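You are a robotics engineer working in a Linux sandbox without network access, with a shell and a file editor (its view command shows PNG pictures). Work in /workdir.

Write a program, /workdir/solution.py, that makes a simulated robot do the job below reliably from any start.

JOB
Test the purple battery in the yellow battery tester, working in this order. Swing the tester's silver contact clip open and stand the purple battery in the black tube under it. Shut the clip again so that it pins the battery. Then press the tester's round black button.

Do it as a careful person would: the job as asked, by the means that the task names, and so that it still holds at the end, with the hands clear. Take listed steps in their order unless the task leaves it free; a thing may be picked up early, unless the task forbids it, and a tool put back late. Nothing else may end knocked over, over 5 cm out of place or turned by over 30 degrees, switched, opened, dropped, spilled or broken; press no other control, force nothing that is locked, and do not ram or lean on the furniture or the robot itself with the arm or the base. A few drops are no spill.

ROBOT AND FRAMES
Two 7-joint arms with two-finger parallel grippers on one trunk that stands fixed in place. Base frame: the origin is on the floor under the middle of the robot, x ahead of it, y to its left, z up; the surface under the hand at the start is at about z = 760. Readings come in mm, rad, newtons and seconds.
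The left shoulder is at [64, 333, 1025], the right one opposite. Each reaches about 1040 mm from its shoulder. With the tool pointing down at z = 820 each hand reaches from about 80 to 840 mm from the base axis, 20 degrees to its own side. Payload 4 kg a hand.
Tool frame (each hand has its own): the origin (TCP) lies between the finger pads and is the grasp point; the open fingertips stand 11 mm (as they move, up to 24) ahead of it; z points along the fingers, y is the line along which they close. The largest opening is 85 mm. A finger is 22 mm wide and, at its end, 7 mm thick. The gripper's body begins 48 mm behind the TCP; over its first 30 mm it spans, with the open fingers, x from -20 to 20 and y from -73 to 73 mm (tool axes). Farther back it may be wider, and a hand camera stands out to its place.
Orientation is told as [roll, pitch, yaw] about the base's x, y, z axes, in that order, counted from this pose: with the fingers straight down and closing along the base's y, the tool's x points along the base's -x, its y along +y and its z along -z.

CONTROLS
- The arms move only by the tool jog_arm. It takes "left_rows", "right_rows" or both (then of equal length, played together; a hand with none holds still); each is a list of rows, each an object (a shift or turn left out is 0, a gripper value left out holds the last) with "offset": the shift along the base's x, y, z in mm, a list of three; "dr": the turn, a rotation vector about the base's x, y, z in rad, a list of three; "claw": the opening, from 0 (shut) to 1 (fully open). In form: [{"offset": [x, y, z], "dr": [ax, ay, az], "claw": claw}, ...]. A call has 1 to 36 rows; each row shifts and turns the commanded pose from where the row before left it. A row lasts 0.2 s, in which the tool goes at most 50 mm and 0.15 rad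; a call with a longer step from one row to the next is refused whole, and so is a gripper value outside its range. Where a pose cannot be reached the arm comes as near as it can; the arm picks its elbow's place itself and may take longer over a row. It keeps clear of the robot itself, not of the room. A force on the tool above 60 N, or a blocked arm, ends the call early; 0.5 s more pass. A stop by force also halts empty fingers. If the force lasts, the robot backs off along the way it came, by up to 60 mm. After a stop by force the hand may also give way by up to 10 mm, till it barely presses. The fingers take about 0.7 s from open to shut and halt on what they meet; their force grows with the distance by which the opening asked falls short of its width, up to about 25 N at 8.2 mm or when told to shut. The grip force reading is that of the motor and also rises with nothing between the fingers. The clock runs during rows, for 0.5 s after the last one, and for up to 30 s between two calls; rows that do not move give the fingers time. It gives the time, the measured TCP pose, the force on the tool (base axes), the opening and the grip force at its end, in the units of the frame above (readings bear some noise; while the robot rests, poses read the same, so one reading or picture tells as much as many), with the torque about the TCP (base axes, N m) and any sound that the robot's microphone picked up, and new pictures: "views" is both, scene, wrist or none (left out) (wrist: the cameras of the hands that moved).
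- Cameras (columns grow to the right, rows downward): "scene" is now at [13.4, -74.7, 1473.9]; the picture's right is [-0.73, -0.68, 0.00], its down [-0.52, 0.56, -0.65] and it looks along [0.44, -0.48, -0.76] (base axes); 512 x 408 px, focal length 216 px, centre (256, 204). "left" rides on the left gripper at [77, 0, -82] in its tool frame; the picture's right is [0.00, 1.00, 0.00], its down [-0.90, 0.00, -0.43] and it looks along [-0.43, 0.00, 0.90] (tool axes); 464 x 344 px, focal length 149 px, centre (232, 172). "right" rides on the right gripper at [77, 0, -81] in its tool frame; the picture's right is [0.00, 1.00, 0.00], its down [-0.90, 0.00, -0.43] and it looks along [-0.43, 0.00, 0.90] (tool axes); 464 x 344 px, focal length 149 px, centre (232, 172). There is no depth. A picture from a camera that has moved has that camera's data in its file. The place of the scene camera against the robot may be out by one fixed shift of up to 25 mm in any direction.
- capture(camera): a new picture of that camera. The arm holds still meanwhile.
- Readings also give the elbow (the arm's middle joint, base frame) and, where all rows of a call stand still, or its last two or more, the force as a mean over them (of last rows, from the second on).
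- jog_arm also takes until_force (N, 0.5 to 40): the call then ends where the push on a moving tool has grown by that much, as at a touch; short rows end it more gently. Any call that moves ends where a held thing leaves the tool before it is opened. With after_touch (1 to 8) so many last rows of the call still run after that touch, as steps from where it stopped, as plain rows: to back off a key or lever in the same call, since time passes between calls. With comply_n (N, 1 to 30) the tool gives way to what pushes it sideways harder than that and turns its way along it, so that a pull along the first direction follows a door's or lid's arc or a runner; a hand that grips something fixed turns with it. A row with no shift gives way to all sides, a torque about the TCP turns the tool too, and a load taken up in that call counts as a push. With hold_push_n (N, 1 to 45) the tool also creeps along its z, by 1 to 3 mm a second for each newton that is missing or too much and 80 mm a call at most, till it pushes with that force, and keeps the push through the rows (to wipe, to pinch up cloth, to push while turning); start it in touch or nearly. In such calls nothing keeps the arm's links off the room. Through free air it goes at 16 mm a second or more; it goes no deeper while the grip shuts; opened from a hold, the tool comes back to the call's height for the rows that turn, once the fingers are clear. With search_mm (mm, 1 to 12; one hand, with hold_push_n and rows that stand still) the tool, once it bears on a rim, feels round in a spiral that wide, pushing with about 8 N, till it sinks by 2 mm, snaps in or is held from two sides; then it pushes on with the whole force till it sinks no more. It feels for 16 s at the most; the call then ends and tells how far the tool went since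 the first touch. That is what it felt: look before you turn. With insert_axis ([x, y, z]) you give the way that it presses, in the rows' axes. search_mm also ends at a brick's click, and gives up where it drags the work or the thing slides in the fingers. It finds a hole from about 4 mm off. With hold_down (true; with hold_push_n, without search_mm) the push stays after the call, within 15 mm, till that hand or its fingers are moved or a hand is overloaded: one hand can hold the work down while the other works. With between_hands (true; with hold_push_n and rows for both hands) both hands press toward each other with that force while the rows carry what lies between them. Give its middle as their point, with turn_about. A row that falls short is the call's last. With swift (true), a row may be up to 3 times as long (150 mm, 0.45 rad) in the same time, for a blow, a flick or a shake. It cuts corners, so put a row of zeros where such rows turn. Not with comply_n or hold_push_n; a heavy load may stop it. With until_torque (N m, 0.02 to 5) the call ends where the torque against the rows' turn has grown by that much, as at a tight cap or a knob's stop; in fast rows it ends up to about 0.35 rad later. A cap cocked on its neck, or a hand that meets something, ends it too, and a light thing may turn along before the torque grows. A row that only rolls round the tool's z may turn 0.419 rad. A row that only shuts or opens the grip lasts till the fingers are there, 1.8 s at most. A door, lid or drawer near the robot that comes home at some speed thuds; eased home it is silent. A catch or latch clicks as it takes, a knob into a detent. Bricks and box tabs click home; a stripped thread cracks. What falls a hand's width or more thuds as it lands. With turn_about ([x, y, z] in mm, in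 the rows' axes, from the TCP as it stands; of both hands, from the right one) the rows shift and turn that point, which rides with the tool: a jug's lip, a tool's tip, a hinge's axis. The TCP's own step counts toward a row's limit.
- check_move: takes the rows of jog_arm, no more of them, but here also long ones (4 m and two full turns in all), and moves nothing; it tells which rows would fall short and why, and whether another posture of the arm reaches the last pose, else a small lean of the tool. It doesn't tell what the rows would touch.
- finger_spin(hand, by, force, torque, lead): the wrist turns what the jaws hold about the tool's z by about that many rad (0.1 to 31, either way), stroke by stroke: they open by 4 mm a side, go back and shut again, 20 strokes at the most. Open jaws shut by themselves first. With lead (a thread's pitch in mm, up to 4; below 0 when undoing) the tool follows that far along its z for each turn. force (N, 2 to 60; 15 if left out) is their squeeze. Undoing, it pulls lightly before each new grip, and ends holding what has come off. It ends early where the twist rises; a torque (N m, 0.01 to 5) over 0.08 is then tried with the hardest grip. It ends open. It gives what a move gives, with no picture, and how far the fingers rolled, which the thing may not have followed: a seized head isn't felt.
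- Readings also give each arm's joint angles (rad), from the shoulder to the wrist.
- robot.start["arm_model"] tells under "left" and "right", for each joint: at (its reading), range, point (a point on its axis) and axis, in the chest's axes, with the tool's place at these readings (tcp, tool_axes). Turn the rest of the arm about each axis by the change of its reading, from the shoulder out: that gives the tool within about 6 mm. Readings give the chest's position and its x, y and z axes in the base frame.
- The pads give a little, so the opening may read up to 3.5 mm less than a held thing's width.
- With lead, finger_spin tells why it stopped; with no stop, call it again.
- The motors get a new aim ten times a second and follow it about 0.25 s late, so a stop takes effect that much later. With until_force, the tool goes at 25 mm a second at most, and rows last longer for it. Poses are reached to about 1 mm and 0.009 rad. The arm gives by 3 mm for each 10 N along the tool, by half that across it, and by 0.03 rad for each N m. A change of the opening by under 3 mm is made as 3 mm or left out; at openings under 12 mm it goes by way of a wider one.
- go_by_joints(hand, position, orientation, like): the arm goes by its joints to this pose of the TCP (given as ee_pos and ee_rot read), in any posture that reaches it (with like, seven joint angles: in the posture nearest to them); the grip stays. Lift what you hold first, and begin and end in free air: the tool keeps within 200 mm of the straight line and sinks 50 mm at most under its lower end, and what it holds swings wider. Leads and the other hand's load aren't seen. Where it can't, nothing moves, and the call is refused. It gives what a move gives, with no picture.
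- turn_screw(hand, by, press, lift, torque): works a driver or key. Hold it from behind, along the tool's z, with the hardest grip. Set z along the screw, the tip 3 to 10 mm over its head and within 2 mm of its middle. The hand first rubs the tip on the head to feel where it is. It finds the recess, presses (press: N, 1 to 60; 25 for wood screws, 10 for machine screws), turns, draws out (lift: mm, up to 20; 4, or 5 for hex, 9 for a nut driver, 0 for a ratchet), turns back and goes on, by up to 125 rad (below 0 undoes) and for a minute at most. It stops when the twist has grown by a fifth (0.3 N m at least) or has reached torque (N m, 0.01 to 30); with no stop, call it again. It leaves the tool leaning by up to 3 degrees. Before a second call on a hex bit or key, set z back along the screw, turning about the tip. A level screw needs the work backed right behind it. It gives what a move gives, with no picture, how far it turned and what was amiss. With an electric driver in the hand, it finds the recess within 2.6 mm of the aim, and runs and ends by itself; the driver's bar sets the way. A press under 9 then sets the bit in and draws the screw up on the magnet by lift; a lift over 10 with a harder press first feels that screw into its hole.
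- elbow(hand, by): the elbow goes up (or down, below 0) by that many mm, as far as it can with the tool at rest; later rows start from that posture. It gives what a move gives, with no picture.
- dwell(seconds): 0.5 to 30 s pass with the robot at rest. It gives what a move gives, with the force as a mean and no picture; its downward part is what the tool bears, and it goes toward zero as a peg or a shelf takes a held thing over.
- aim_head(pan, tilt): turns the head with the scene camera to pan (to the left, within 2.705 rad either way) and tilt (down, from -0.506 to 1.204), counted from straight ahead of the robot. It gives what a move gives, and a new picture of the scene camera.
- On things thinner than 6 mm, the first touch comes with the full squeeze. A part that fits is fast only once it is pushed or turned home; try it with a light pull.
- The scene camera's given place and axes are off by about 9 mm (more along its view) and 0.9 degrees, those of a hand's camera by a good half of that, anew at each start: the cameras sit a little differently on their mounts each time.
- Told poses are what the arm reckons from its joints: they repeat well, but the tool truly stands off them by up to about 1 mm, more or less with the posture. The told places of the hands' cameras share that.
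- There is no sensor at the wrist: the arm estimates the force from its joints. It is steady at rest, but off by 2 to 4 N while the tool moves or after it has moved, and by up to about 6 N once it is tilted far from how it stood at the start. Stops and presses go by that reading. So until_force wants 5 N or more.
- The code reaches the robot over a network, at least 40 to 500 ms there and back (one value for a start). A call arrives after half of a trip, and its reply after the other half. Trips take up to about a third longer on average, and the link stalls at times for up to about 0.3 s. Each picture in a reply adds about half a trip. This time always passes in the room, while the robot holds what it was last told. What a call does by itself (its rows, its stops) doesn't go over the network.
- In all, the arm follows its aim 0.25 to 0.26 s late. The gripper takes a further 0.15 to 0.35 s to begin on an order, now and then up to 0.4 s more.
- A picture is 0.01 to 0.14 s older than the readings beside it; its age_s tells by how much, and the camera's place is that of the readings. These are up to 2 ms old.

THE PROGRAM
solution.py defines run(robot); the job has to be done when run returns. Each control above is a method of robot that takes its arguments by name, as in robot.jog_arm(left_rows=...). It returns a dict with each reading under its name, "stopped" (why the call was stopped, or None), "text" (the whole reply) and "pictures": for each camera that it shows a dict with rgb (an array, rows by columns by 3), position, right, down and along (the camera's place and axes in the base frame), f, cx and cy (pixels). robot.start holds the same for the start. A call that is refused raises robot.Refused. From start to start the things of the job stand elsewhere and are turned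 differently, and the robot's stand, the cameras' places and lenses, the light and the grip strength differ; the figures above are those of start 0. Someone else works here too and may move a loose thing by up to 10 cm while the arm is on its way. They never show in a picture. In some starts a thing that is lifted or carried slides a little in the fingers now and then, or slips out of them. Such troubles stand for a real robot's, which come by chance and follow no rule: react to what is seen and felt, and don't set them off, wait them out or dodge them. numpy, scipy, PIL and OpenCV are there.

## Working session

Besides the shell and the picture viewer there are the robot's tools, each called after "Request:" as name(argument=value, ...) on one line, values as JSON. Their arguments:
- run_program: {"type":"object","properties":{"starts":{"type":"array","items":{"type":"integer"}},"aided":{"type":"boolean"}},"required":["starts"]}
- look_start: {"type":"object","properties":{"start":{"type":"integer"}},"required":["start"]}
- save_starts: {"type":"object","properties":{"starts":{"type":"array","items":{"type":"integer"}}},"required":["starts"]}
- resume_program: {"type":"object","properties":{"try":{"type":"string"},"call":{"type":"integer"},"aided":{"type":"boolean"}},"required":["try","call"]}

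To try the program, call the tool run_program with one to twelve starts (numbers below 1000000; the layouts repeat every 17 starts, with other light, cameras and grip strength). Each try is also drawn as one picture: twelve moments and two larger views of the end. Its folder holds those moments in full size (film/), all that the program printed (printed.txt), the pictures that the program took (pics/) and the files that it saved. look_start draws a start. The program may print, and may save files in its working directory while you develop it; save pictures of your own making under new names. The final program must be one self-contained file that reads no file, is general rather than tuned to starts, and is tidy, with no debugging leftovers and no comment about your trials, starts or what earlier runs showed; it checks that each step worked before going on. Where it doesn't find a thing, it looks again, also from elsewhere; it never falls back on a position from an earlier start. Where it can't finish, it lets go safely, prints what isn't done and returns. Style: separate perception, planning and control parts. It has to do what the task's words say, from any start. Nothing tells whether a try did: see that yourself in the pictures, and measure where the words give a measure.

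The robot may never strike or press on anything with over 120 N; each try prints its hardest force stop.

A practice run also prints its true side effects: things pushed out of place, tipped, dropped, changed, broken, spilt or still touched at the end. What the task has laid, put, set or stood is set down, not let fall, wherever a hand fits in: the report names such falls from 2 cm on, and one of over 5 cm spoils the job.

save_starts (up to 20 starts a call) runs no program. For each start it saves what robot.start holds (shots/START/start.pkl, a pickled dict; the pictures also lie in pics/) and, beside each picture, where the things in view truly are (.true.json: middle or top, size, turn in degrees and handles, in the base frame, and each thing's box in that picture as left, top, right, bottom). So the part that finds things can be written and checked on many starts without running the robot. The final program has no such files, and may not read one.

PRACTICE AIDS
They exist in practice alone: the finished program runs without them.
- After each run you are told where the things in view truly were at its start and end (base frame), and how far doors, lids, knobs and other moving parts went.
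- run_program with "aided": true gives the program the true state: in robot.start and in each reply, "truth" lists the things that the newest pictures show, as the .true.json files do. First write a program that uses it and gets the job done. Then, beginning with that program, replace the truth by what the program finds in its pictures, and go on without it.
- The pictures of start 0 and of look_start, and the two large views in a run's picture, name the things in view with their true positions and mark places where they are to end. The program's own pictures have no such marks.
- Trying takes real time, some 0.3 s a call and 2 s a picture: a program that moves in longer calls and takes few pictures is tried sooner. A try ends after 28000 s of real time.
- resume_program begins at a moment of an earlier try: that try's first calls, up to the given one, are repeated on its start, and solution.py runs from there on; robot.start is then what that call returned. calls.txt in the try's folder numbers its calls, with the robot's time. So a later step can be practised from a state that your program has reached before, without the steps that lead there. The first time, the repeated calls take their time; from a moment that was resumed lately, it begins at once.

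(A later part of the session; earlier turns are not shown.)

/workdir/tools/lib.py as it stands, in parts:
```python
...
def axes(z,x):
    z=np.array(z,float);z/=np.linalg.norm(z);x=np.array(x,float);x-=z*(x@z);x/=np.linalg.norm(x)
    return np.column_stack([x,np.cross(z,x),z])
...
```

```bash
cd /workdir; mkdir -p src; cat > src/a_head.py <<'E'
"""Test the purple battery in the yellow battery tester, with the right arm.

The hand opens the tester's clip by turning about its hinge, stands the battery in the
tube, swings the clip shut and presses the button. All places come from the hand's camera,
whose mounting is first calibrated on the tester itself. Lengths are in mm, angles in rad.
"""

import math
from dataclasses import dataclass, replace
from itertools import product

import cv2
import numpy as np
from scipy.ndimage import map_coordinates
from scipy.spatial import ConvexHull
from scipy.spatial.transform import Rotation

# ======================================================================================
# Shapes of the things and of the hand
# ======================================================================================

UP = np.array([0.0, 0.0, 1.0])
DESK_HEIGHT = 760.0

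# The tester's frame has its origin on the desk under the box, x from the tube towards
# the button and y towards the clip's post.
BOX_HALF = (55.0, 40.0)
BOX_TOP = 30.0
BOX_ROUNDING = 6.0
TUBE, TUBE_RADIUS, TUBE_TOP = (-30.0, 12.0), 12.2, 54.0
BUTTON, BUTTON_RADIUS, BUTTON_TOP = (25.0, 5.0), 10.2, 34.0
HINGE = np.array([-30.0, 25.0, 81.0])
CLIP_LENGTH, CLIP_WIDTH = 31.0, 10.0
CLIP_OPEN = math.radians(100)

# A battery's own z runs from its flat foot to its cap; the purple sleeve starts at the foot.
BATTERY_RADIUS, BATTERY_LENGTH, SLEEVE_LENGTH = 7.0, 50.0, 38.0

FULL_OPENING = 85.0
FINGER_HALF_WIDTH = 11.0
TIP_AHEAD = 24.0
CAMERA_IN_TOOL = np.array([77.0, 0.0, -82.0])
GAZE_IN_TOOL = np.array([-0.43, 0.0, 0.903])


def unit(vector):
    return np.asarray(vector, float) / np.linalg.norm(vector)


def turn(axis, angle):
    """The matrix of a turn about a unit axis."""
    return Rotation.from_rotvec(np.asarray(axis, float) * angle).as_matrix()


def frame_along(z, x_hint):
    """Axes, as columns, with the given z and with x as near to the hint as can be."""
    z = unit(z)
    x = unit(x_hint - z * np.dot(x_hint, z))
    return np.column_stack([x, np.cross(z, x), z])


def grid(*values):
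    """All combinations of the coordinates, one point to a row."""
    return np.array(list(product(*values)), float)


@dataclass(frozen=True)
class Pose:
    """A frame, by its origin and its axes (as columns) in the frame around it."""

    origin: np.ndarray
    axes: np.ndarray

    def point(self, local):
        return np.asarray(local, float) @ self.axes.T + self.origin

    def local(self, point):
        return (np.asarray(point, float) - self.origin) @ self.axes

    def shifted(self, offset):
        return Pose(self.origin + offset, self.axes)

    def nudged(self, offset, rotation):
        """Shifted along, and turned about, its own axes."""
        return self @ Pose(np.asarray(offset, float), turn(rotation, 1.0))

    def inverse(self):
        return Pose(-self.origin @ self.axes, self.axes.T)

    def __matmul__(self, inner):
        return Pose(self.point(inner.origin), self.axes @ inner.axes)


def clip_frame(angle):
    """The clip in the tester's frame: origin on the hinge, the free end towards -y."""
    return Pose(HINGE, turn((-1, 0, 0), angle))


def clip_corners(angle):
    half = CLIP_WIDTH / 2
    return clip_frame(angle).point(grid((-half, half), (-CLIP_LENGTH, 2), (-2, 1)))


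def post_corners():
    half = CLIP_WIDTH / 2
    return HINGE + grid((-half, half), (-3, 2.5), (BOX_TOP - HINGE[2], 0))


def battery_corners():
    around = np.linspace(0, 2 * math.pi, 12, endpoint=False)
    return np.array([(BATTERY_RADIUS * math.cos(a), BATTERY_RADIUS * math.sin(a), z)
                     for a in around for z in (0, BATTERY_LENGTH)])


def finger_corners(opening, side):
    """The end of one finger in the tool's frame."""
    ahead = TIP_AHEAD - 13 * (opening / FULL_OPENING) ** 2
    return grid((-FINGER_HALF_WIDTH, FINGER_HALF_WIDTH),
                (side * opening / 2, side * (opening / 2 + 9)), (ahead - 45, ahead))

E
cat > src/b_perception.py <<'E'

# ======================================================================================
# Perception
# ======================================================================================

class View:
    """A picture, its camera's pose and the convex bodies known to stand in the way."""

    def __init__(self, picture, mount=np.zeros(6), blockers=()):
        self.rgb = np.asarray(picture["rgb"], np.float32)
        self.focal = picture["f"]
        self.centre = np.array([picture["cx"], picture["cy"]]) - 0.5
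        told = Pose(np.asarray(picture["position"], float),
                    frame_along(picture["along"], np.asarray(picture["right"], float)))
        self.camera = told.nudged(mount[:3], mount[3:])
        self.blockers = list(blockers)
        red, green, blue = np.moveaxis(self.rgb, 2, 0)
        self.yellowness = np.clip((np.minimum(red, green / 0.62) - blue) / (red + 20), 0, 1)
        self.purpleness = (np.minimum(red, blue) - green) / (self.rgb.max(axis=2) + 25)
        self.yellow_edges = cv2.GaussianBlur(red - blue, (0, 0), 0.6)
        self.purple_edges = cv2.GaussianBlur((red + blue) / 2 - green, (0, 0), 0.6)

    def project(self, points, camera=None):
        local = (camera or self.camera).local(points)
        return local[..., :2] / np.maximum(local[..., 2:], 1.0) * self.focal + self.centre

    def ray(self, pixel):
        return unit(self.camera.axes @ np.append((pixel - self.centre) / self.focal, 1.0))

    def on_level(self, pixel, height):
        """Where the ray through a pixel meets a level plane."""
        ray = self.ray(pixel)
        return self.camera.origin + ray * (height - self.camera.origin[2]) / min(ray[2], -0.05)

    def shows(self, pixels, bodies=(), camera=None, margin=1.5):
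        """Which pixels lie in the picture and are not covered by a blocker or a body."""
        size = np.array(self.rgb.shape[1::-1])
        seen = ((pixels > 3) & (pixels < size - 4)).all(axis=1)
        for body in [*self.blockers, *bodies]:
            sides = ConvexHull(self.project(body, camera), qhull_options="QJ").equations
            seen &= (pixels @ sides[:, :2].T + sides[:, 2]).max(axis=1) > margin
        return seen

    def sample(self, channel, points):
        pixels = self.project(points)
        return map_coordinates(channel, [pixels[..., 1], pixels[..., 0]], order=1)


@dataclass(frozen=True)
class Outline:
    """Points on a model's outline in one view.

    The tangents run so that the channel falls off to their right, as the camera sees it.
    """

    camera: Pose
    points: np.ndarray
    tangents: np.ndarray
    weights: np.ndarray


@dataclass(frozen=True)
class Sighting:
    """A fitted pose and the share of its visible outline that the pictures bear out."""

    pose: Pose
    support: float


def find_edges(channel, pixels, normals, reach):
    """How far along each normal the channel falls most steeply, and whether it does."""
    steps = np.arange(-reach - 0.5, reach + 0.51, 0.25)
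    probes = pixels[:, None] + steps[None, :, None] * normals[:, None]
    profile = map_coordinates(channel, [probes[..., 1], probes[..., 0]], order=3, mode="nearest")
    fall = profile[:, :-4] - profile[:, 4:]
    peak = fall.argmax(axis=1)
    inner = np.clip(peak, 1, fall.shape[1] - 2)
    before, best, after = (fall[np.arange(len(peak)), inner + k] for k in (-1, 0, 1))
    offsets = steps[inner + 2] + 0.125 * (before - after) / (before - 2 * best + after - 1e-6)
    return offsets, (peak == inner) & (best > 5)


def fit_outlines(views, channels, outline, visible, spread, reaches):
    """Robustly fit a model's parameters, which start at zero, to the edges in some views.

    outline(view, x) gives the model's Outline and visible(view, x, pixels) tells which of
    its points can be seen. spread is how far each parameter is expected to stray; 0 fixes
    it. Returns the parameters and, for each view, the share of the outline that was found.
    """
    spread = np.asarray(spread, float)
    free = np.flatnonzero(spread)
    x = np.zeros(len(spread))

    def pixels_of(view, values):
        shape = outline(view, values)
        return view.project(shape.points, shape.camera)

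    for reach in reaches:
        slopes, misses, weights, found = [], [], [], []
        for view, channel in zip(views, channels):
            shape = outline(view, x)
            pixels = view.project(shape.points, shape.camera)
            along = view.project(shape.points + 0.1 * shape.tangents, shape.camera) - pixels
            normals = along[:, ::-1] * (-1, 1) / (np.linalg.norm(along, axis=1)[:, None] + 1e-9)
            offsets, clear = find_edges(channel, pixels, normals, reach)
            moved = [pixels_of(view, x + 1e-3 * spread[k] * np.eye(len(x))[k]) for k in free]
            slopes.append(np.column_stack([((m - pixels) * normals).sum(1) * 1e3 for m in moved]))
            misses.append(np.where(clear, offsets, 0.0))
            weights.append(shape.weights * visible(view, x, pixels))
            found.append(clear)
        slope, miss = np.vstack(slopes), np.concatenate(misses)
        weight = np.concatenate(weights) * np.concatenate(found) / 0.5 ** 2
        step = np.zeros(len(free))
        for scale in np.geomspace(reach, 0.25 * reach, 8):
            robust = weight / (1 + ((miss - slope @ step) / scale) ** 2) ** 2
            step = np.linalg.solve(slope.T @ (slope * robust[:, None]) + np.eye(len(free)),
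                                   slope.T @ (robust * miss) - x[free] / spread[free])
        x[free] += step * spread[free]
    support = [(w * f * (abs(m - s @ step) < 0.8)).sum() / max(w.sum(), 15.0)
               for s, m, w, f in zip(slopes, misses, weights, found)]
    return x, np.array(support)


def cylinder_outline(eye, middle, radius, low, high, whole, arc=12, side=6):
    """Points and tangents round an upright cylinder: its whole silhouette or its mantle."""
    towards = eye[:2] - middle
    front = math.atan2(towards[1], towards[0])
    half = math.acos(min(radius / max(np.linalg.norm(towards), 1e-6), 0.999))
    on_arc, on_side = (np.arange(arc) + 0.5) / arc, (np.arange(side) + 0.5) / side
    top_sweep = 2 * math.pi - 2 * half if whole else -2 * half
    angles = front + np.concatenate([half * (2 * on_arc - 1), np.full(side, half),
                                     half + top_sweep * on_arc, np.full(side, -half)])
    rises = np.concatenate([np.zeros(arc), on_side, np.ones(arc), 1 - on_side])
    points = np.column_stack([middle[0] + radius * np.cos(angles),
                              middle[1] + radius * np.sin(angles), low + (high - low) * rises])
    tangents = np.column_stack([-np.sin(angles), np.cos(angles), np.zeros(len(angles))])
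    tangents[arc:arc + side], tangents[-side:] = UP, -UP
    tangents[arc + side:-side] *= np.sign(top_sweep)
    return points, tangents


def box_outline(eye, count=10):
    """Points and tangents on the box's rounded top edges, and which form its silhouette."""
    points, tangents, clear = [], [], []
    for axis, sign in product((0, 1), (1, -1)):
        outward = sign * np.eye(3)[axis]
        along = np.cross(UP, outward)
        core = outward * (BOX_HALF[axis] - BOX_ROUNDING) + UP * (BOX_TOP - BOX_ROUNDING)
        graze = unit(np.cross(along, eye - core))
        span = np.linspace(-1, 1, count) * (BOX_HALF[1 - axis] - 9)
        points.append(core + BOX_ROUNDING * graze + np.outer(span, along))
        tangents.append(np.tile(along, (count, 1)))
        clear.append(np.full(count, eye @ outward < BOX_HALF[axis] - 3))
    return np.vstack(points), np.vstack(tangents), np.concatenate(clear)


def fit_tester(views, guess, clip_angle, spread, reaches):
    """Fit the tester, and maybe the camera's mounting, to the views.

    The parameters are the tester's shift (3) and turn, the swell of dark shapes by blur,
    and the camera's shift (3) and turn (3). Returns the pose, the mounting and the support.
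    """
    def pose_at(x):
        return guess.nudged(x[:3], UP * x[3])

    def outline(view, x):
        pose, camera = pose_at(x), view.camera.nudged(x[5:8], x[8:])
        eye = pose.local(camera.origin)
        tube = cylinder_outline(eye, TUBE, TUBE_RADIUS + x[4], BOX_TOP, TUBE_TOP, True)
        button = cylinder_outline(eye, BUTTON, BUTTON_RADIUS + x[4], BOX_TOP, BUTTON_TOP,
                                  True, side=1)
        box = box_outline(eye)
        dark = len(tube[0]) + len(button[0])
        return Outline(camera, pose.point(np.vstack([tube[0], button[0], box[0]])),
                       np.vstack([-tube[1], -button[1], box[1]]) @ pose.axes.T,
                       np.concatenate([np.ones(dark), 0.2 * box[2]]))

    def visible(view, x, pixels):
        pose = pose_at(x)
        mast = [pose.point(post_corners()), pose.point(clip_corners(clip_angle))]
        return view.shows(pixels, mast, view.camera.nudged(x[5:8], x[8:]))

    x, support = fit_outlines(views, [view.yellow_edges for view in views], outline, visible,
                              spread, reaches)
    return pose_at(x), x[5:], support


def track_tester(views, guess, clip_angle, height_spread=0.0, reaches=(5, 3, 2, 2)):
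    """Refine the tester's place on the desk from a guess that is a few mm off."""
    spread = [10, 10, height_spread, 0.2, 0.3] + [0] * 6
    pose, _, support = fit_tester(views, guess, clip_angle, spread, reaches)
    return Sighting(pose, support.min())


def calibrate(views, guess, clip_angle):
    """The tester and the error of the camera's told pose, from views taken all round it."""
    spread = [15, 15, 15, 0.2, 0.3] + [5] * 3 + [0.008] * 3
    pose, mount, support = fit_tester(views, guess, clip_angle, spread, (9, 7, 5, 4, 3, 2, 2, 2))
    return Sighting(pose, support.min()), mount


def tester_template(yaw, cell):
    """The tester's top as a zero-mean pattern: yellow, with two holes and a plain border."""
    span = np.arange(-90, 91, cell)
    local = grid(span, span, [0]) @ turn(UP, yaw)
    outside = (abs(local[:, :2]) - BOX_HALF).max(axis=1)
    holes = np.minimum(*(np.linalg.norm(local[:, :2] - spot, axis=1) for spot in (TUBE, BUTTON)))
    yellow, hole = (outside < -2) & (holes > 14), holes < 10
    border = (outside > 2) & (outside < 16)
    pattern = yellow / yellow.sum() - 0.5 * hole / hole.sum() - 0.5 * border / border.sum()
    return pattern.reshape(len(span), len(span)).astype(np.float32)


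def detect_tester(view, desk, clip_angle, height_spread=0.0, cell=3.0):
    """Search a whole view for the tester standing on the desk."""
    xs, ys = np.arange(-200, 1100, cell), np.arange(-1100, 400, cell)
    plane = np.stack(np.meshgrid(xs, ys, [desk + BOX_TOP], indexing="ij"), axis=-1)[:, :, 0]
    top_view = view.sample(view.yellowness ** 3, plane)
    candidates = []
    for yaw in np.radians(np.arange(0, 360, 10)):
        match = cv2.filter2D(top_view, -1, tester_template(yaw, cell))
        row, column = np.unravel_index(match.argmax(), match.shape)
        pose = Pose(np.array([xs[row], ys[column], desk]), turn(UP, yaw))
        candidates.append((match[row, column], pose))
    candidates.sort(key=lambda candidate: -candidate[0])
    fits = [track_tester([view], pose, clip_angle, height_spread) for _, pose in candidates[:4]]
    return max(fits, key=lambda fit: fit.support)


def clip_covers_tube(view, tester):
    """From above and behind the post: whether the clip's free end hides the yellow top."""
    def yellowness(across):
        patch = clip_frame(0).point(grid(across, np.linspace(-28, -22, 5), [0]))
        return np.median(view.sample(view.yellowness, tester.point(patch)))

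    return yellowness((-2, 0, 2)) < 0.6 * yellowness((12, 15, 18))


def battery_in_tube(view, tester):
    """From the side away from the post: whether purple shows just above the tube's rim."""
    front = grid(TUBE[0] + np.arange(-3, 4), [TUBE[1] - BATTERY_RADIUS],
                 TUBE_TOP + np.arange(0, 14))
    return np.percentile(view.sample(view.purpleness, tester.point(front)), 70) > 0.12


def purple_blob(view, desk, near=None, within=math.inf):
    """The pixels of the most purple patch of a battery's size on the desk, or None."""
    strength = cv2.GaussianBlur(view.purpleness, (0, 0), 0.7)
    count, labels = cv2.connectedComponents((strength > 0.10).astype(np.uint8))
    best, best_score = None, 0.3
    for label in range(1, count):
        rows, columns = np.nonzero(labels == label)
        values = strength[rows, columns]
        pixels = np.column_stack([columns, rows])[values > 0.5 * values.max()].astype(float)
        place = view.on_level(pixels.mean(axis=0), desk + 15)
        distance = view.camera.local(place)[2]
        area = len(pixels) * (distance / view.focal) ** 2
        stray = 0.0 if near is None else np.linalg.norm((place - near)[:2])
        score = values.max() ** 2 * min(len(pixels), 30)
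        if area < 2500 and distance < 1200 and stray < within and score > best_score:
            best, best_score = pixels, score
    return best


def fit_battery(views, guess, spread, reaches=(4, 3, 2, 2)):
    """Fit the purple sleeve; spread holds for shifts and turns in the guess's own axes."""
    def pose_at(x):
        middle = Pose(UP * SLEEVE_LENGTH / 2, np.eye(3))
        return (guess @ middle).nudged(x[:3], x[3:6]) @ middle.inverse()

    def outline(view, x):
        pose = pose_at(x)
        points, tangents = cylinder_outline(pose.local(view.camera.origin), (0, 0),
                                            BATTERY_RADIUS + x[6], -x[6], SLEEVE_LENGTH + x[6],
                                            False, arc=8, side=10)
        return Outline(view.camera, pose.point(points), tangents @ pose.axes.T,
                       np.ones(len(points)))

    x, support = fit_outlines(views, [view.purple_edges for view in views], outline,
                              lambda view, x, pixels: view.shows(pixels, margin=0.5),
                              [*spread, 0.3], reaches)
    return Sighting(pose_at(x), support.min())

E
cat src/a_head.py src/b_perception.py > tools/perc.py
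cat > tools/t1.py <<'E'
import sys,pickle,json,os,time;sys.path.insert(0,'tools')
from perc import *
for n in sorted(int(x) for x in os.listdir('shots')):
    s=pickle.load(open(f'shots/{n}/start.pkl','rb'))
    th=json.load(open(f'shots/{n}/pics/000_right.true.json'))['things']
    T=[t for t in th if t['name']=='battery tester'][0];B=[t for t in th if t['name']=='rechargeable battery' and t['yaw']!=-45]
    o=[]
    for cam in('right','scene','left'):
        v=View(s['pictures'][cam]);t=time.time();d=detect_tester(v,760,0,10 if cam=='right' else 0);t=time.time()-t
        b=purple_blob(v,760); be=None if b is None or not B else round(float(np.linalg.norm((v.on_level(b.mean(0),779)-B[0]['centre'])[:2])))
        o.append(f"{cam} {(d.pose.origin-[*T['centre'][:2],760]).round().astype(int)} {math.degrees(math.atan2(d.pose.axes[1,0],d.pose.axes[0,0]))+45:.0f} s{d.support:.2f} bat {be}")
    print(n,' | '.join(o),'j7',s['right_joint angles'][6])
print(t)
E
export OMP_NUM_THREADS=1 OPENBLAS_NUM_THREADS=1; python3 tools/t1.py
```

```text
0 right [  5   5 -10] -0 s0.96 bat 2 | scene [ 6 -9  0] -1 s0.99 bat 5 | left [  3 -16   0] -1 s1.00 bat 8 j7 -2.447
1 right [ 3 -5 -6] -0 s1.00 bat None | scene [-23  22   0] -95 s0.57 bat 20 | left [14 85  0] 157 s0.15 bat 3 j7 -2.515
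2 right [-4  4  2] -1 s1.00 bat 8 | scene [ 12 -34   0] -0 s1.00 bat 32 | left [ -4 -11   0] -2 s0.99 bat 6 j7 -2.436
3 right [6 2 6] 0 s1.00 bat 2 | scene [  7 -25   0] 0 s0.80 bat None | left [ 2 -5  0] -1 s0.90 bat 19 j7 -2.346
4 right [ 8 -2 -1] -1 s1.00 bat 7 | scene [ 29 -16   0] 1 s1.00 bat 26 | left [ -6 -26   0] -1 s1.00 bat 21 j7 -2.381
5 right [ 8  3 -4] -0 s1.00 bat 6 | scene [  7 -31   0] -0 s0.99 bat 23 | left [-4  4  0] -0 s1.00 bat 7 j7 -2.402
6 right [ 0 -4  3] -1 s1.00 bat 3 | scene [ -4 -19   0] -2 s0.94 bat 17 | left [16  8  0] 175 s0.49 bat 5 j7 -2.473
7 right [-1 -3  8] -0 s1.00 bat 6 | scene [-39  25   0] -84 s0.45 bat None | left [213 156   0] -125 s0.34 bat None j7 -2.438
8 right [ 2  2 -2] -0 s1.00 bat 5 | scene [ 28 -20   0] 1 s0.98 bat 26 | left [ 4 10  0] 175 s0.58 bat 4 j7 -2.498
9 right [-1 -2 -7] -0 s1.00 bat 8 | scene [ 14 -21   0] 1 s0.96 bat 15 | left [-7 13  0] -2 s0.97 bat 12 j7 -2.412
10 right [  0  -2 -11] -0 s1.00 bat 279 | scene [ 29 -35   0] -0 s0.97 bat 38 | left [13 19  0] 175 s0.66 bat 9 j7 -2.485
11 right [-1  1 -9] 0 s1.00 bat 11 | scene [16  3  0] 2 s0.99 bat 12 | left [  1 -19   0] -0 s0.99 bat 10 j7 -2.609
12 right [-1 -8  6] 0 s1.00 bat 6 | scene [-5 -5  0] -1 s1.00 bat 7 | left [ -3 -11   0] -1 s1.00 bat 7 j7 -2.45
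13 right [11 -3 -9] 2 s0.99 bat 6 | scene [16 12  0] 164 s0.61 bat 6 | left [351 254   0] -52 s0.42 bat 7 j7 -2.477
14 right [ 6 -2  1] -1 s1.00 bat 345 | scene [-8 -5  0] -2 s0.99 bat 10 | left [1 3 0] -1 s0.99 bat 4 j7 -2.426
15 right [ 5 -2 -7] -1 s1.00 bat 5 | scene [ 17 -28   0] -2 s0.99 bat 28 | left [7 6 0] -0 s1.00 bat 10 j7 -2.615
16 right [-3 -7 -4] 0 s1.00 bat None | scene [5 5 0] 0 s1.00 bat 7 | left [10 27  0] 176 s0.48 bat 14 j7 -2.51
17 right [ 4 -4  1] -1 s1.00 bat 8 | scene [-7 15  0] -0 s0.88 bat 18 | left [-5 10  0] -1 s0.99 bat 10 j7 -2.477
18 right [ 5  1 -8] -0 s1.00 bat 5 | scene [ 9 -6  0] 1 s0.98 bat None | left [320 356   0] -111 s0.35 bat 1 j7 -2.459
19 right [ 1  3 -9] 1 s1.00 bat 9 | scene [ 11 -14   0] -1 s0.99 bat 14 | left [-2 -8  0] 0 s0.96 bat 6 j7 -2.508
20 right [ 2 -5 -7] -0 s1.00 bat 270 | scene [ 3 -4  0] -1 s1.00 bat 3 | left [-4 14  0] -0 s0.94 bat 33 j7 -2.421
21 right [ 0 -1 -2] -0 s0.99 bat 7 | scene [ 21 -14   0] -0 s1.00 bat 21 | left [1 0 0] -2 s0.97 bat None j7 -2.478
22 right [-14  -1   4] 0 s1.00 bat 18 | scene [ 24 -18   0] -1 s0.99 bat 316 | left [-10  -5   0] 1 s1.00 bat 12 j7 -2.428
23 right [-6  0  9] -0 s1.00 bat 7 | scene [ 34 -19   0] 2 s0.95 bat 28 | left [13 71  0] 9 s0.32 bat 7 j7 -2.571
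24 right [ 3 -3  4] 1 s1.00 bat None | scene [-14 -10   0] -62 s0.60 bat None | left [285 203   0] 209 s0.31 bat None j7 -2.426
25 right [-2  1 -1] -0 s1.00 bat 5 | scene [  5 -14   0] 0 s1.00 bat 9 | left [11 30  0] 170 s0.83 bat 16 j7 -2.52
26 right [ 3 -2 -6] -0 s1.00 bat 8 | scene [ 13 -44   0] -1 s0.84 bat 35 | left [-43  15   0] -96 s0.97 bat 1 j7 -2.368
27 right [ 11  -2 -16] -0 s1.00 bat None | scene [  1 -21   0] -2 s1.00 bat 18 | left [13  4  0] 175 s0.50 bat 7 j7 -2.492
28 right [ 2 -3  6] -1 s0.97 bat 4 | scene [16 -9  0] -0 s1.00 bat 12 | left [ 0 -3  0] 0 s1.00 bat 3 j7 -2.372
29 right [ 0 -1 -7] -1 s1.00 bat 11 | scene [1 0 0] -0 s1.00 bat 6 | left [ -3 -11   0] -2 s0.98 bat 4 j7 -2.36
30 right [ 0  0 -1] -0 s0.99 bat 14 | scene [ -5 -29   0] 0 s0.98 bat 111 | left [617 318   0] 196 s0.71 bat 10 j7 -2.402
31 right [-6 -4 -4] 0 s1.00 bat 309 | scene [ 12 -21   0] -0 s0.96 bat 18 | left [-3  1  0] -2 s0.99 bat 4 j7 -2.468
32 right [ 3 -1 -3] 1 s1.00 bat 3 | scene [12 -5  0] -1 s1.00 bat 8 | left [12 20  0] 175 s0.62 bat 8 j7 -2.634
33 right [-1 -3 -8] 2 s1.00 bat 9 | scene [ -1 -17   0] 1 s1.00 bat 12 | left [16 69  0] 145 s0.16 bat 4 j7 -2.382
34 right [ 0 -5 -6] -0 s1.00 bat 7 | scene [-5 -2  0] -0 s1.00 bat 12 | left [ 8 51  0] 138 s0.31 bat 6 j7 -2.491
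35 right [-5  5  9] -0 s1.00 bat 8 | scene [-17  -4   0] -0 s0.99 bat 22 | left [13 14  0] 175 s0.54 bat 5 j7 -2.534
36 right [ 4 -4 -9] -1 s1.00 bat 10 | scene [ 17 -11   0] 1 s0.98 bat 16 | left [ 1 16  0] -2 s0.86 bat 15 j7 -2.564
0.4806981086730957
```

```bash
cd /workdir; cat > tools/t2.py <<'E'
import sys,pickle,json,os,time;sys.path.insert(0,'tools')
from perc import *
import perc
ims=[]
for n,cam in((10,'right'),(14,'right'),(20,'right'),(31,'right'),(22,'scene'),(30,'scene')):
    s=pickle.load(open(f'shots/{n}/start.pkl','rb'));v=View(s['pictures'][cam]);b=purple_blob(v,760);c=b.mean(0)
    print(n,v.on_level(c,770).round(),len(b),v.purpleness[b[:,1].astype(int),b[:,0].astype(int)].max().round(2),v.rgb[int(c[1]+.5),int(c[0]+.5)])
def tp(r):
    t=[t for t in r['truth'] if t['name']=='battery tester'][0]
    return Pose(np.array([*t['centre'][:2],760.]),turn(UP,math.radians(t['yaw'])))
for run in('007_start1','007_start12'):
    log=dict(pickle.load(open(f'runs/{run}/log.pkl','rb')));T=tp(log['v0'])
    for names in([f'v{k}' for k in range(17)],['v8','v10','v12','v14'],['v8','v10','v12'],['v8','v10','v13','v14'],['v9','v10','v11','v14']):
        s,m=calibrate([View(log[n]['pictures']['right']) for n in names],T.shifted([5,-4,-8]),0)
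        print(run,len(names),T.local(s.pose.origin).round(2),(m*[1,1,1,1e3,1e3,1e3]).round(1),round(s.support,2))
for run in('006_start0','006_start5','006_start9'):
    log=dict(pickle.load(open(f'runs/{run}/log.pkl','rb')));T=tp(log['v0'])
    s,m=calibrate([View(log[n]['pictures']['right']) for n in('v1','v2','v3','v4')],T.shifted([5,-4,-8]),0)
    print(run,T.local(s.pose.origin).round(2),(m*[1,1,1,1e3,1e3,1e3]).round(1),round(s.support,2))
    desk=s.pose.origin[2]
    V={n:View(r['pictures']['right'],m) for n,r in log.items()}
    print(' covers',[clip_covers_tube(V[n],s.pose) for n in('v2',)],'loaded',[(n,battery_in_tube(V[n],s.pose)) for n in('v4','opened','i3','end')])
    b=[t for t in log['b1']['truth'] if t['name']=='rechargeable battery' and t['yaw']!=-45][0]
    G=Pose(np.array([*b['centre'][:2],desk]),np.eye(3))
    for L in(34,36,38,40):
        perc.SLEEVE_LENGTH=L
        print('  L',L,[(n,(f.pose.origin-G.origin).round(1).tolist(),round(float(f.support),2)) for n in('b0','b1','b2') for f in[fit_battery([V[n]],G,[5,5,0,0,0,0])]])
    perc.SLEEVE_LENGTH=38
    for n in('b1','b2','b4','i1'):
        v=V[n];bb=[t for t in log[n]['truth'] if t['name']=='rechargeable battery' and t['yaw']!=-45][0];c=v.project(np.array(bb['centre'],float));k=6
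        ims.append(cv2.warpAffine(v.rgb[:,:,::-1].astype(np.uint8),np.array([[k,0,165-k*c[0]],[0,k,165-k*c[1]]]),(330,330),flags=cv2.INTER_CUBIC))
cv2.imwrite('out/sheet.png',np.vstack([np.hstack(ims[i:i+4]) for i in(0,4,8)]))
E
export OMP_NUM_THREADS=1 OPENBLAS_NUM_THREADS=1; time python3 tools/t2.py
```

```text
10 [ 637. -454.  770.] 52 0.23 [70. 55. 91.]
14 [ 687. -420.  770.] 27 0.21 [109.  85. 130.]
20 [ 676. -420.  770.] 16 0.23 [78. 59. 90.]
31 [ 656. -428.  770.] 17 0.21 [ 90.  71. 104.]
22 [ 641. -431.  770.] 17 0.22 [38. 25. 41.]
30 [ 617. -440.  770.] 14 0.21 [34. 21. 33.]
007_start1 17 [-0.54 -0.87  0.62] [ 0.2 -0.5 -3.4  0.1  5.5  5.5] 0.92
007_start1 4 [-0.59 -0.88  0.45] [ 1.5  0.3 -3.2  3.9 -0.3  1. ] 0.93
007_start1 3 [-0.56 -0.88  0.61] [ 1.8  0.2 -3.1  3.7 -2.   4.1] 0.92
007_start1 4 [-0.51 -0.95  0.44] [ 1.3 -0.1 -3.4  1.9  0.7  1. ] 0.94
007_start1 4 [-0.41 -0.99  0.45] [ 1.6 -0.3 -3.6  1.  -2.1  1.1] 0.94
007_start12 17 [ 0.14 -0.45  0.36] [6.2 0.7 7.7 2.7 3.1 7.1] 0.92
007_start12 4 [ 0.16 -0.54  0.27] [6.3 0.3 7.6 1.2 2.1 4.7] 0.98
007_start12 3 [ 0.12 -0.53  0.26] [6.3 0.6 7.7 2.5 2.2 1.4] 0.97
007_start12 4 [ 0.18 -0.45  0.26] [ 6.3  0.1  7.6 -0.5  2.4  4.7] 0.92
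007_start12 4 [ 0.09 -0.4   0.3 ] [6.5 0.5 7.7 1.4 2.2 4.4] 0.97
006_start0 [ 0.16 -0.29  0.68] [-2.7  0.7 -6.3  1.9 -5.8  0.2] 0.9
 covers [np.True_] loaded [('v4', np.False_), ('opened', np.False_), ('i3', np.True_), ('end', np.False_)]
  L 34 [('b0', [-0.6, 1.7, 0.0], 0.69), ('b1', [-1.0, 1.4, 0.0], 0.75), ('b2', [-0.7, 1.7, 0.0], 0.64)]
  L 36 [('b0', [-0.8, 1.5, 0.0], 0.69), ('b1', [-1.3, 0.9, 0.0], 0.75), ('b2', [-1.3, 0.6, 0.0], 0.75)]
  L 38 [('b0', [-0.8, 1.4, 0.0], 0.64), ('b1', [-1.5, 0.7, 0.0], 0.72), ('b2', [-2.0, 0.0, 0.0], 0.83)]
  L 40 [('b0', [-0.9, 1.4, 0.0], 0.61), ('b1', [-1.5, 0.9, 0.0], 0.64), ('b2', [-2.2, -0.1, 0.0], 0.72)]
006_start5 [ 0.93 -0.07  0.38] [-0.3 -3.3 -6.4  2.3 -5.7 -3.2] 0.97
 covers [np.True_] loaded [('v4', np.False_), ('opened', np.False_), ('i3', np.False_), ('end', np.False_)]
  L 34 [('b0', [-0.0, 1.4, 0.0], 0.69), ('b1', [0.7, 1.1, 0.0], 0.75), ('b2', [-0.0, 1.4, 0.0], 0.72)]
  L 36 [('b0', [-0.2, 1.2, 0.0], 0.69), ('b1', [0.2, 0.5, 0.0], 0.78), ('b2', [-0.8, 0.7, 0.0], 0.78)]
  L 38 [('b0', [-0.4, 1.0, 0.0], 0.67), ('b1', [-0.0, 0.3, 0.0], 0.72), ('b2', [-1.0, 0.5, 0.0], 0.81)]
  L 40 [('b0', [-0.3, 1.0, 0.0], 0.61), ('b1', [-0.1, 0.2, 0.0], 0.67), ('b2', [-1.4, 0.2, 0.0], 0.72)]
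006_start9 [-0.52 -0.51  1.15] [ 0.5  1.6 -4.9 -3.  -0.8 -0.2] 0.98
 covers [np.True_] loaded [('v4', np.False_), ('opened', np.False_), ('i3', np.True_), ('end', np.False_)]
  L 34 [('b0', [0.1, 1.0, 0.0], 0.67), ('b1', [0.6, 2.0, 0.0], 0.75), ('b2', [0.8, 2.6, 0.0], 0.69)]
  L 36 [('b0', [0.1, 0.8, 0.0], 0.67), ('b1', [-0.0, 1.3, 0.0], 0.83), ('b2', [-0.2, 1.6, 0.0], 0.81)]
  L 38 [('b0', [-0.1, 0.8, 0.0], 0.64), ('b1', [-0.5, 0.8, 0.0], 0.81), ('b2', [-0.7, 1.1, 0.0], 0.81)]
  L 40 [('b0', [-0.2, 0.6, 0.0], 0.61), ('b1', [-0.7, 0.8, 0.0], 0.67), ('b2', [-0.6, 1.2, 0.0], 0.69)]
real	0m8.283s
user	0m7.716s
sys	0m0.529s
```

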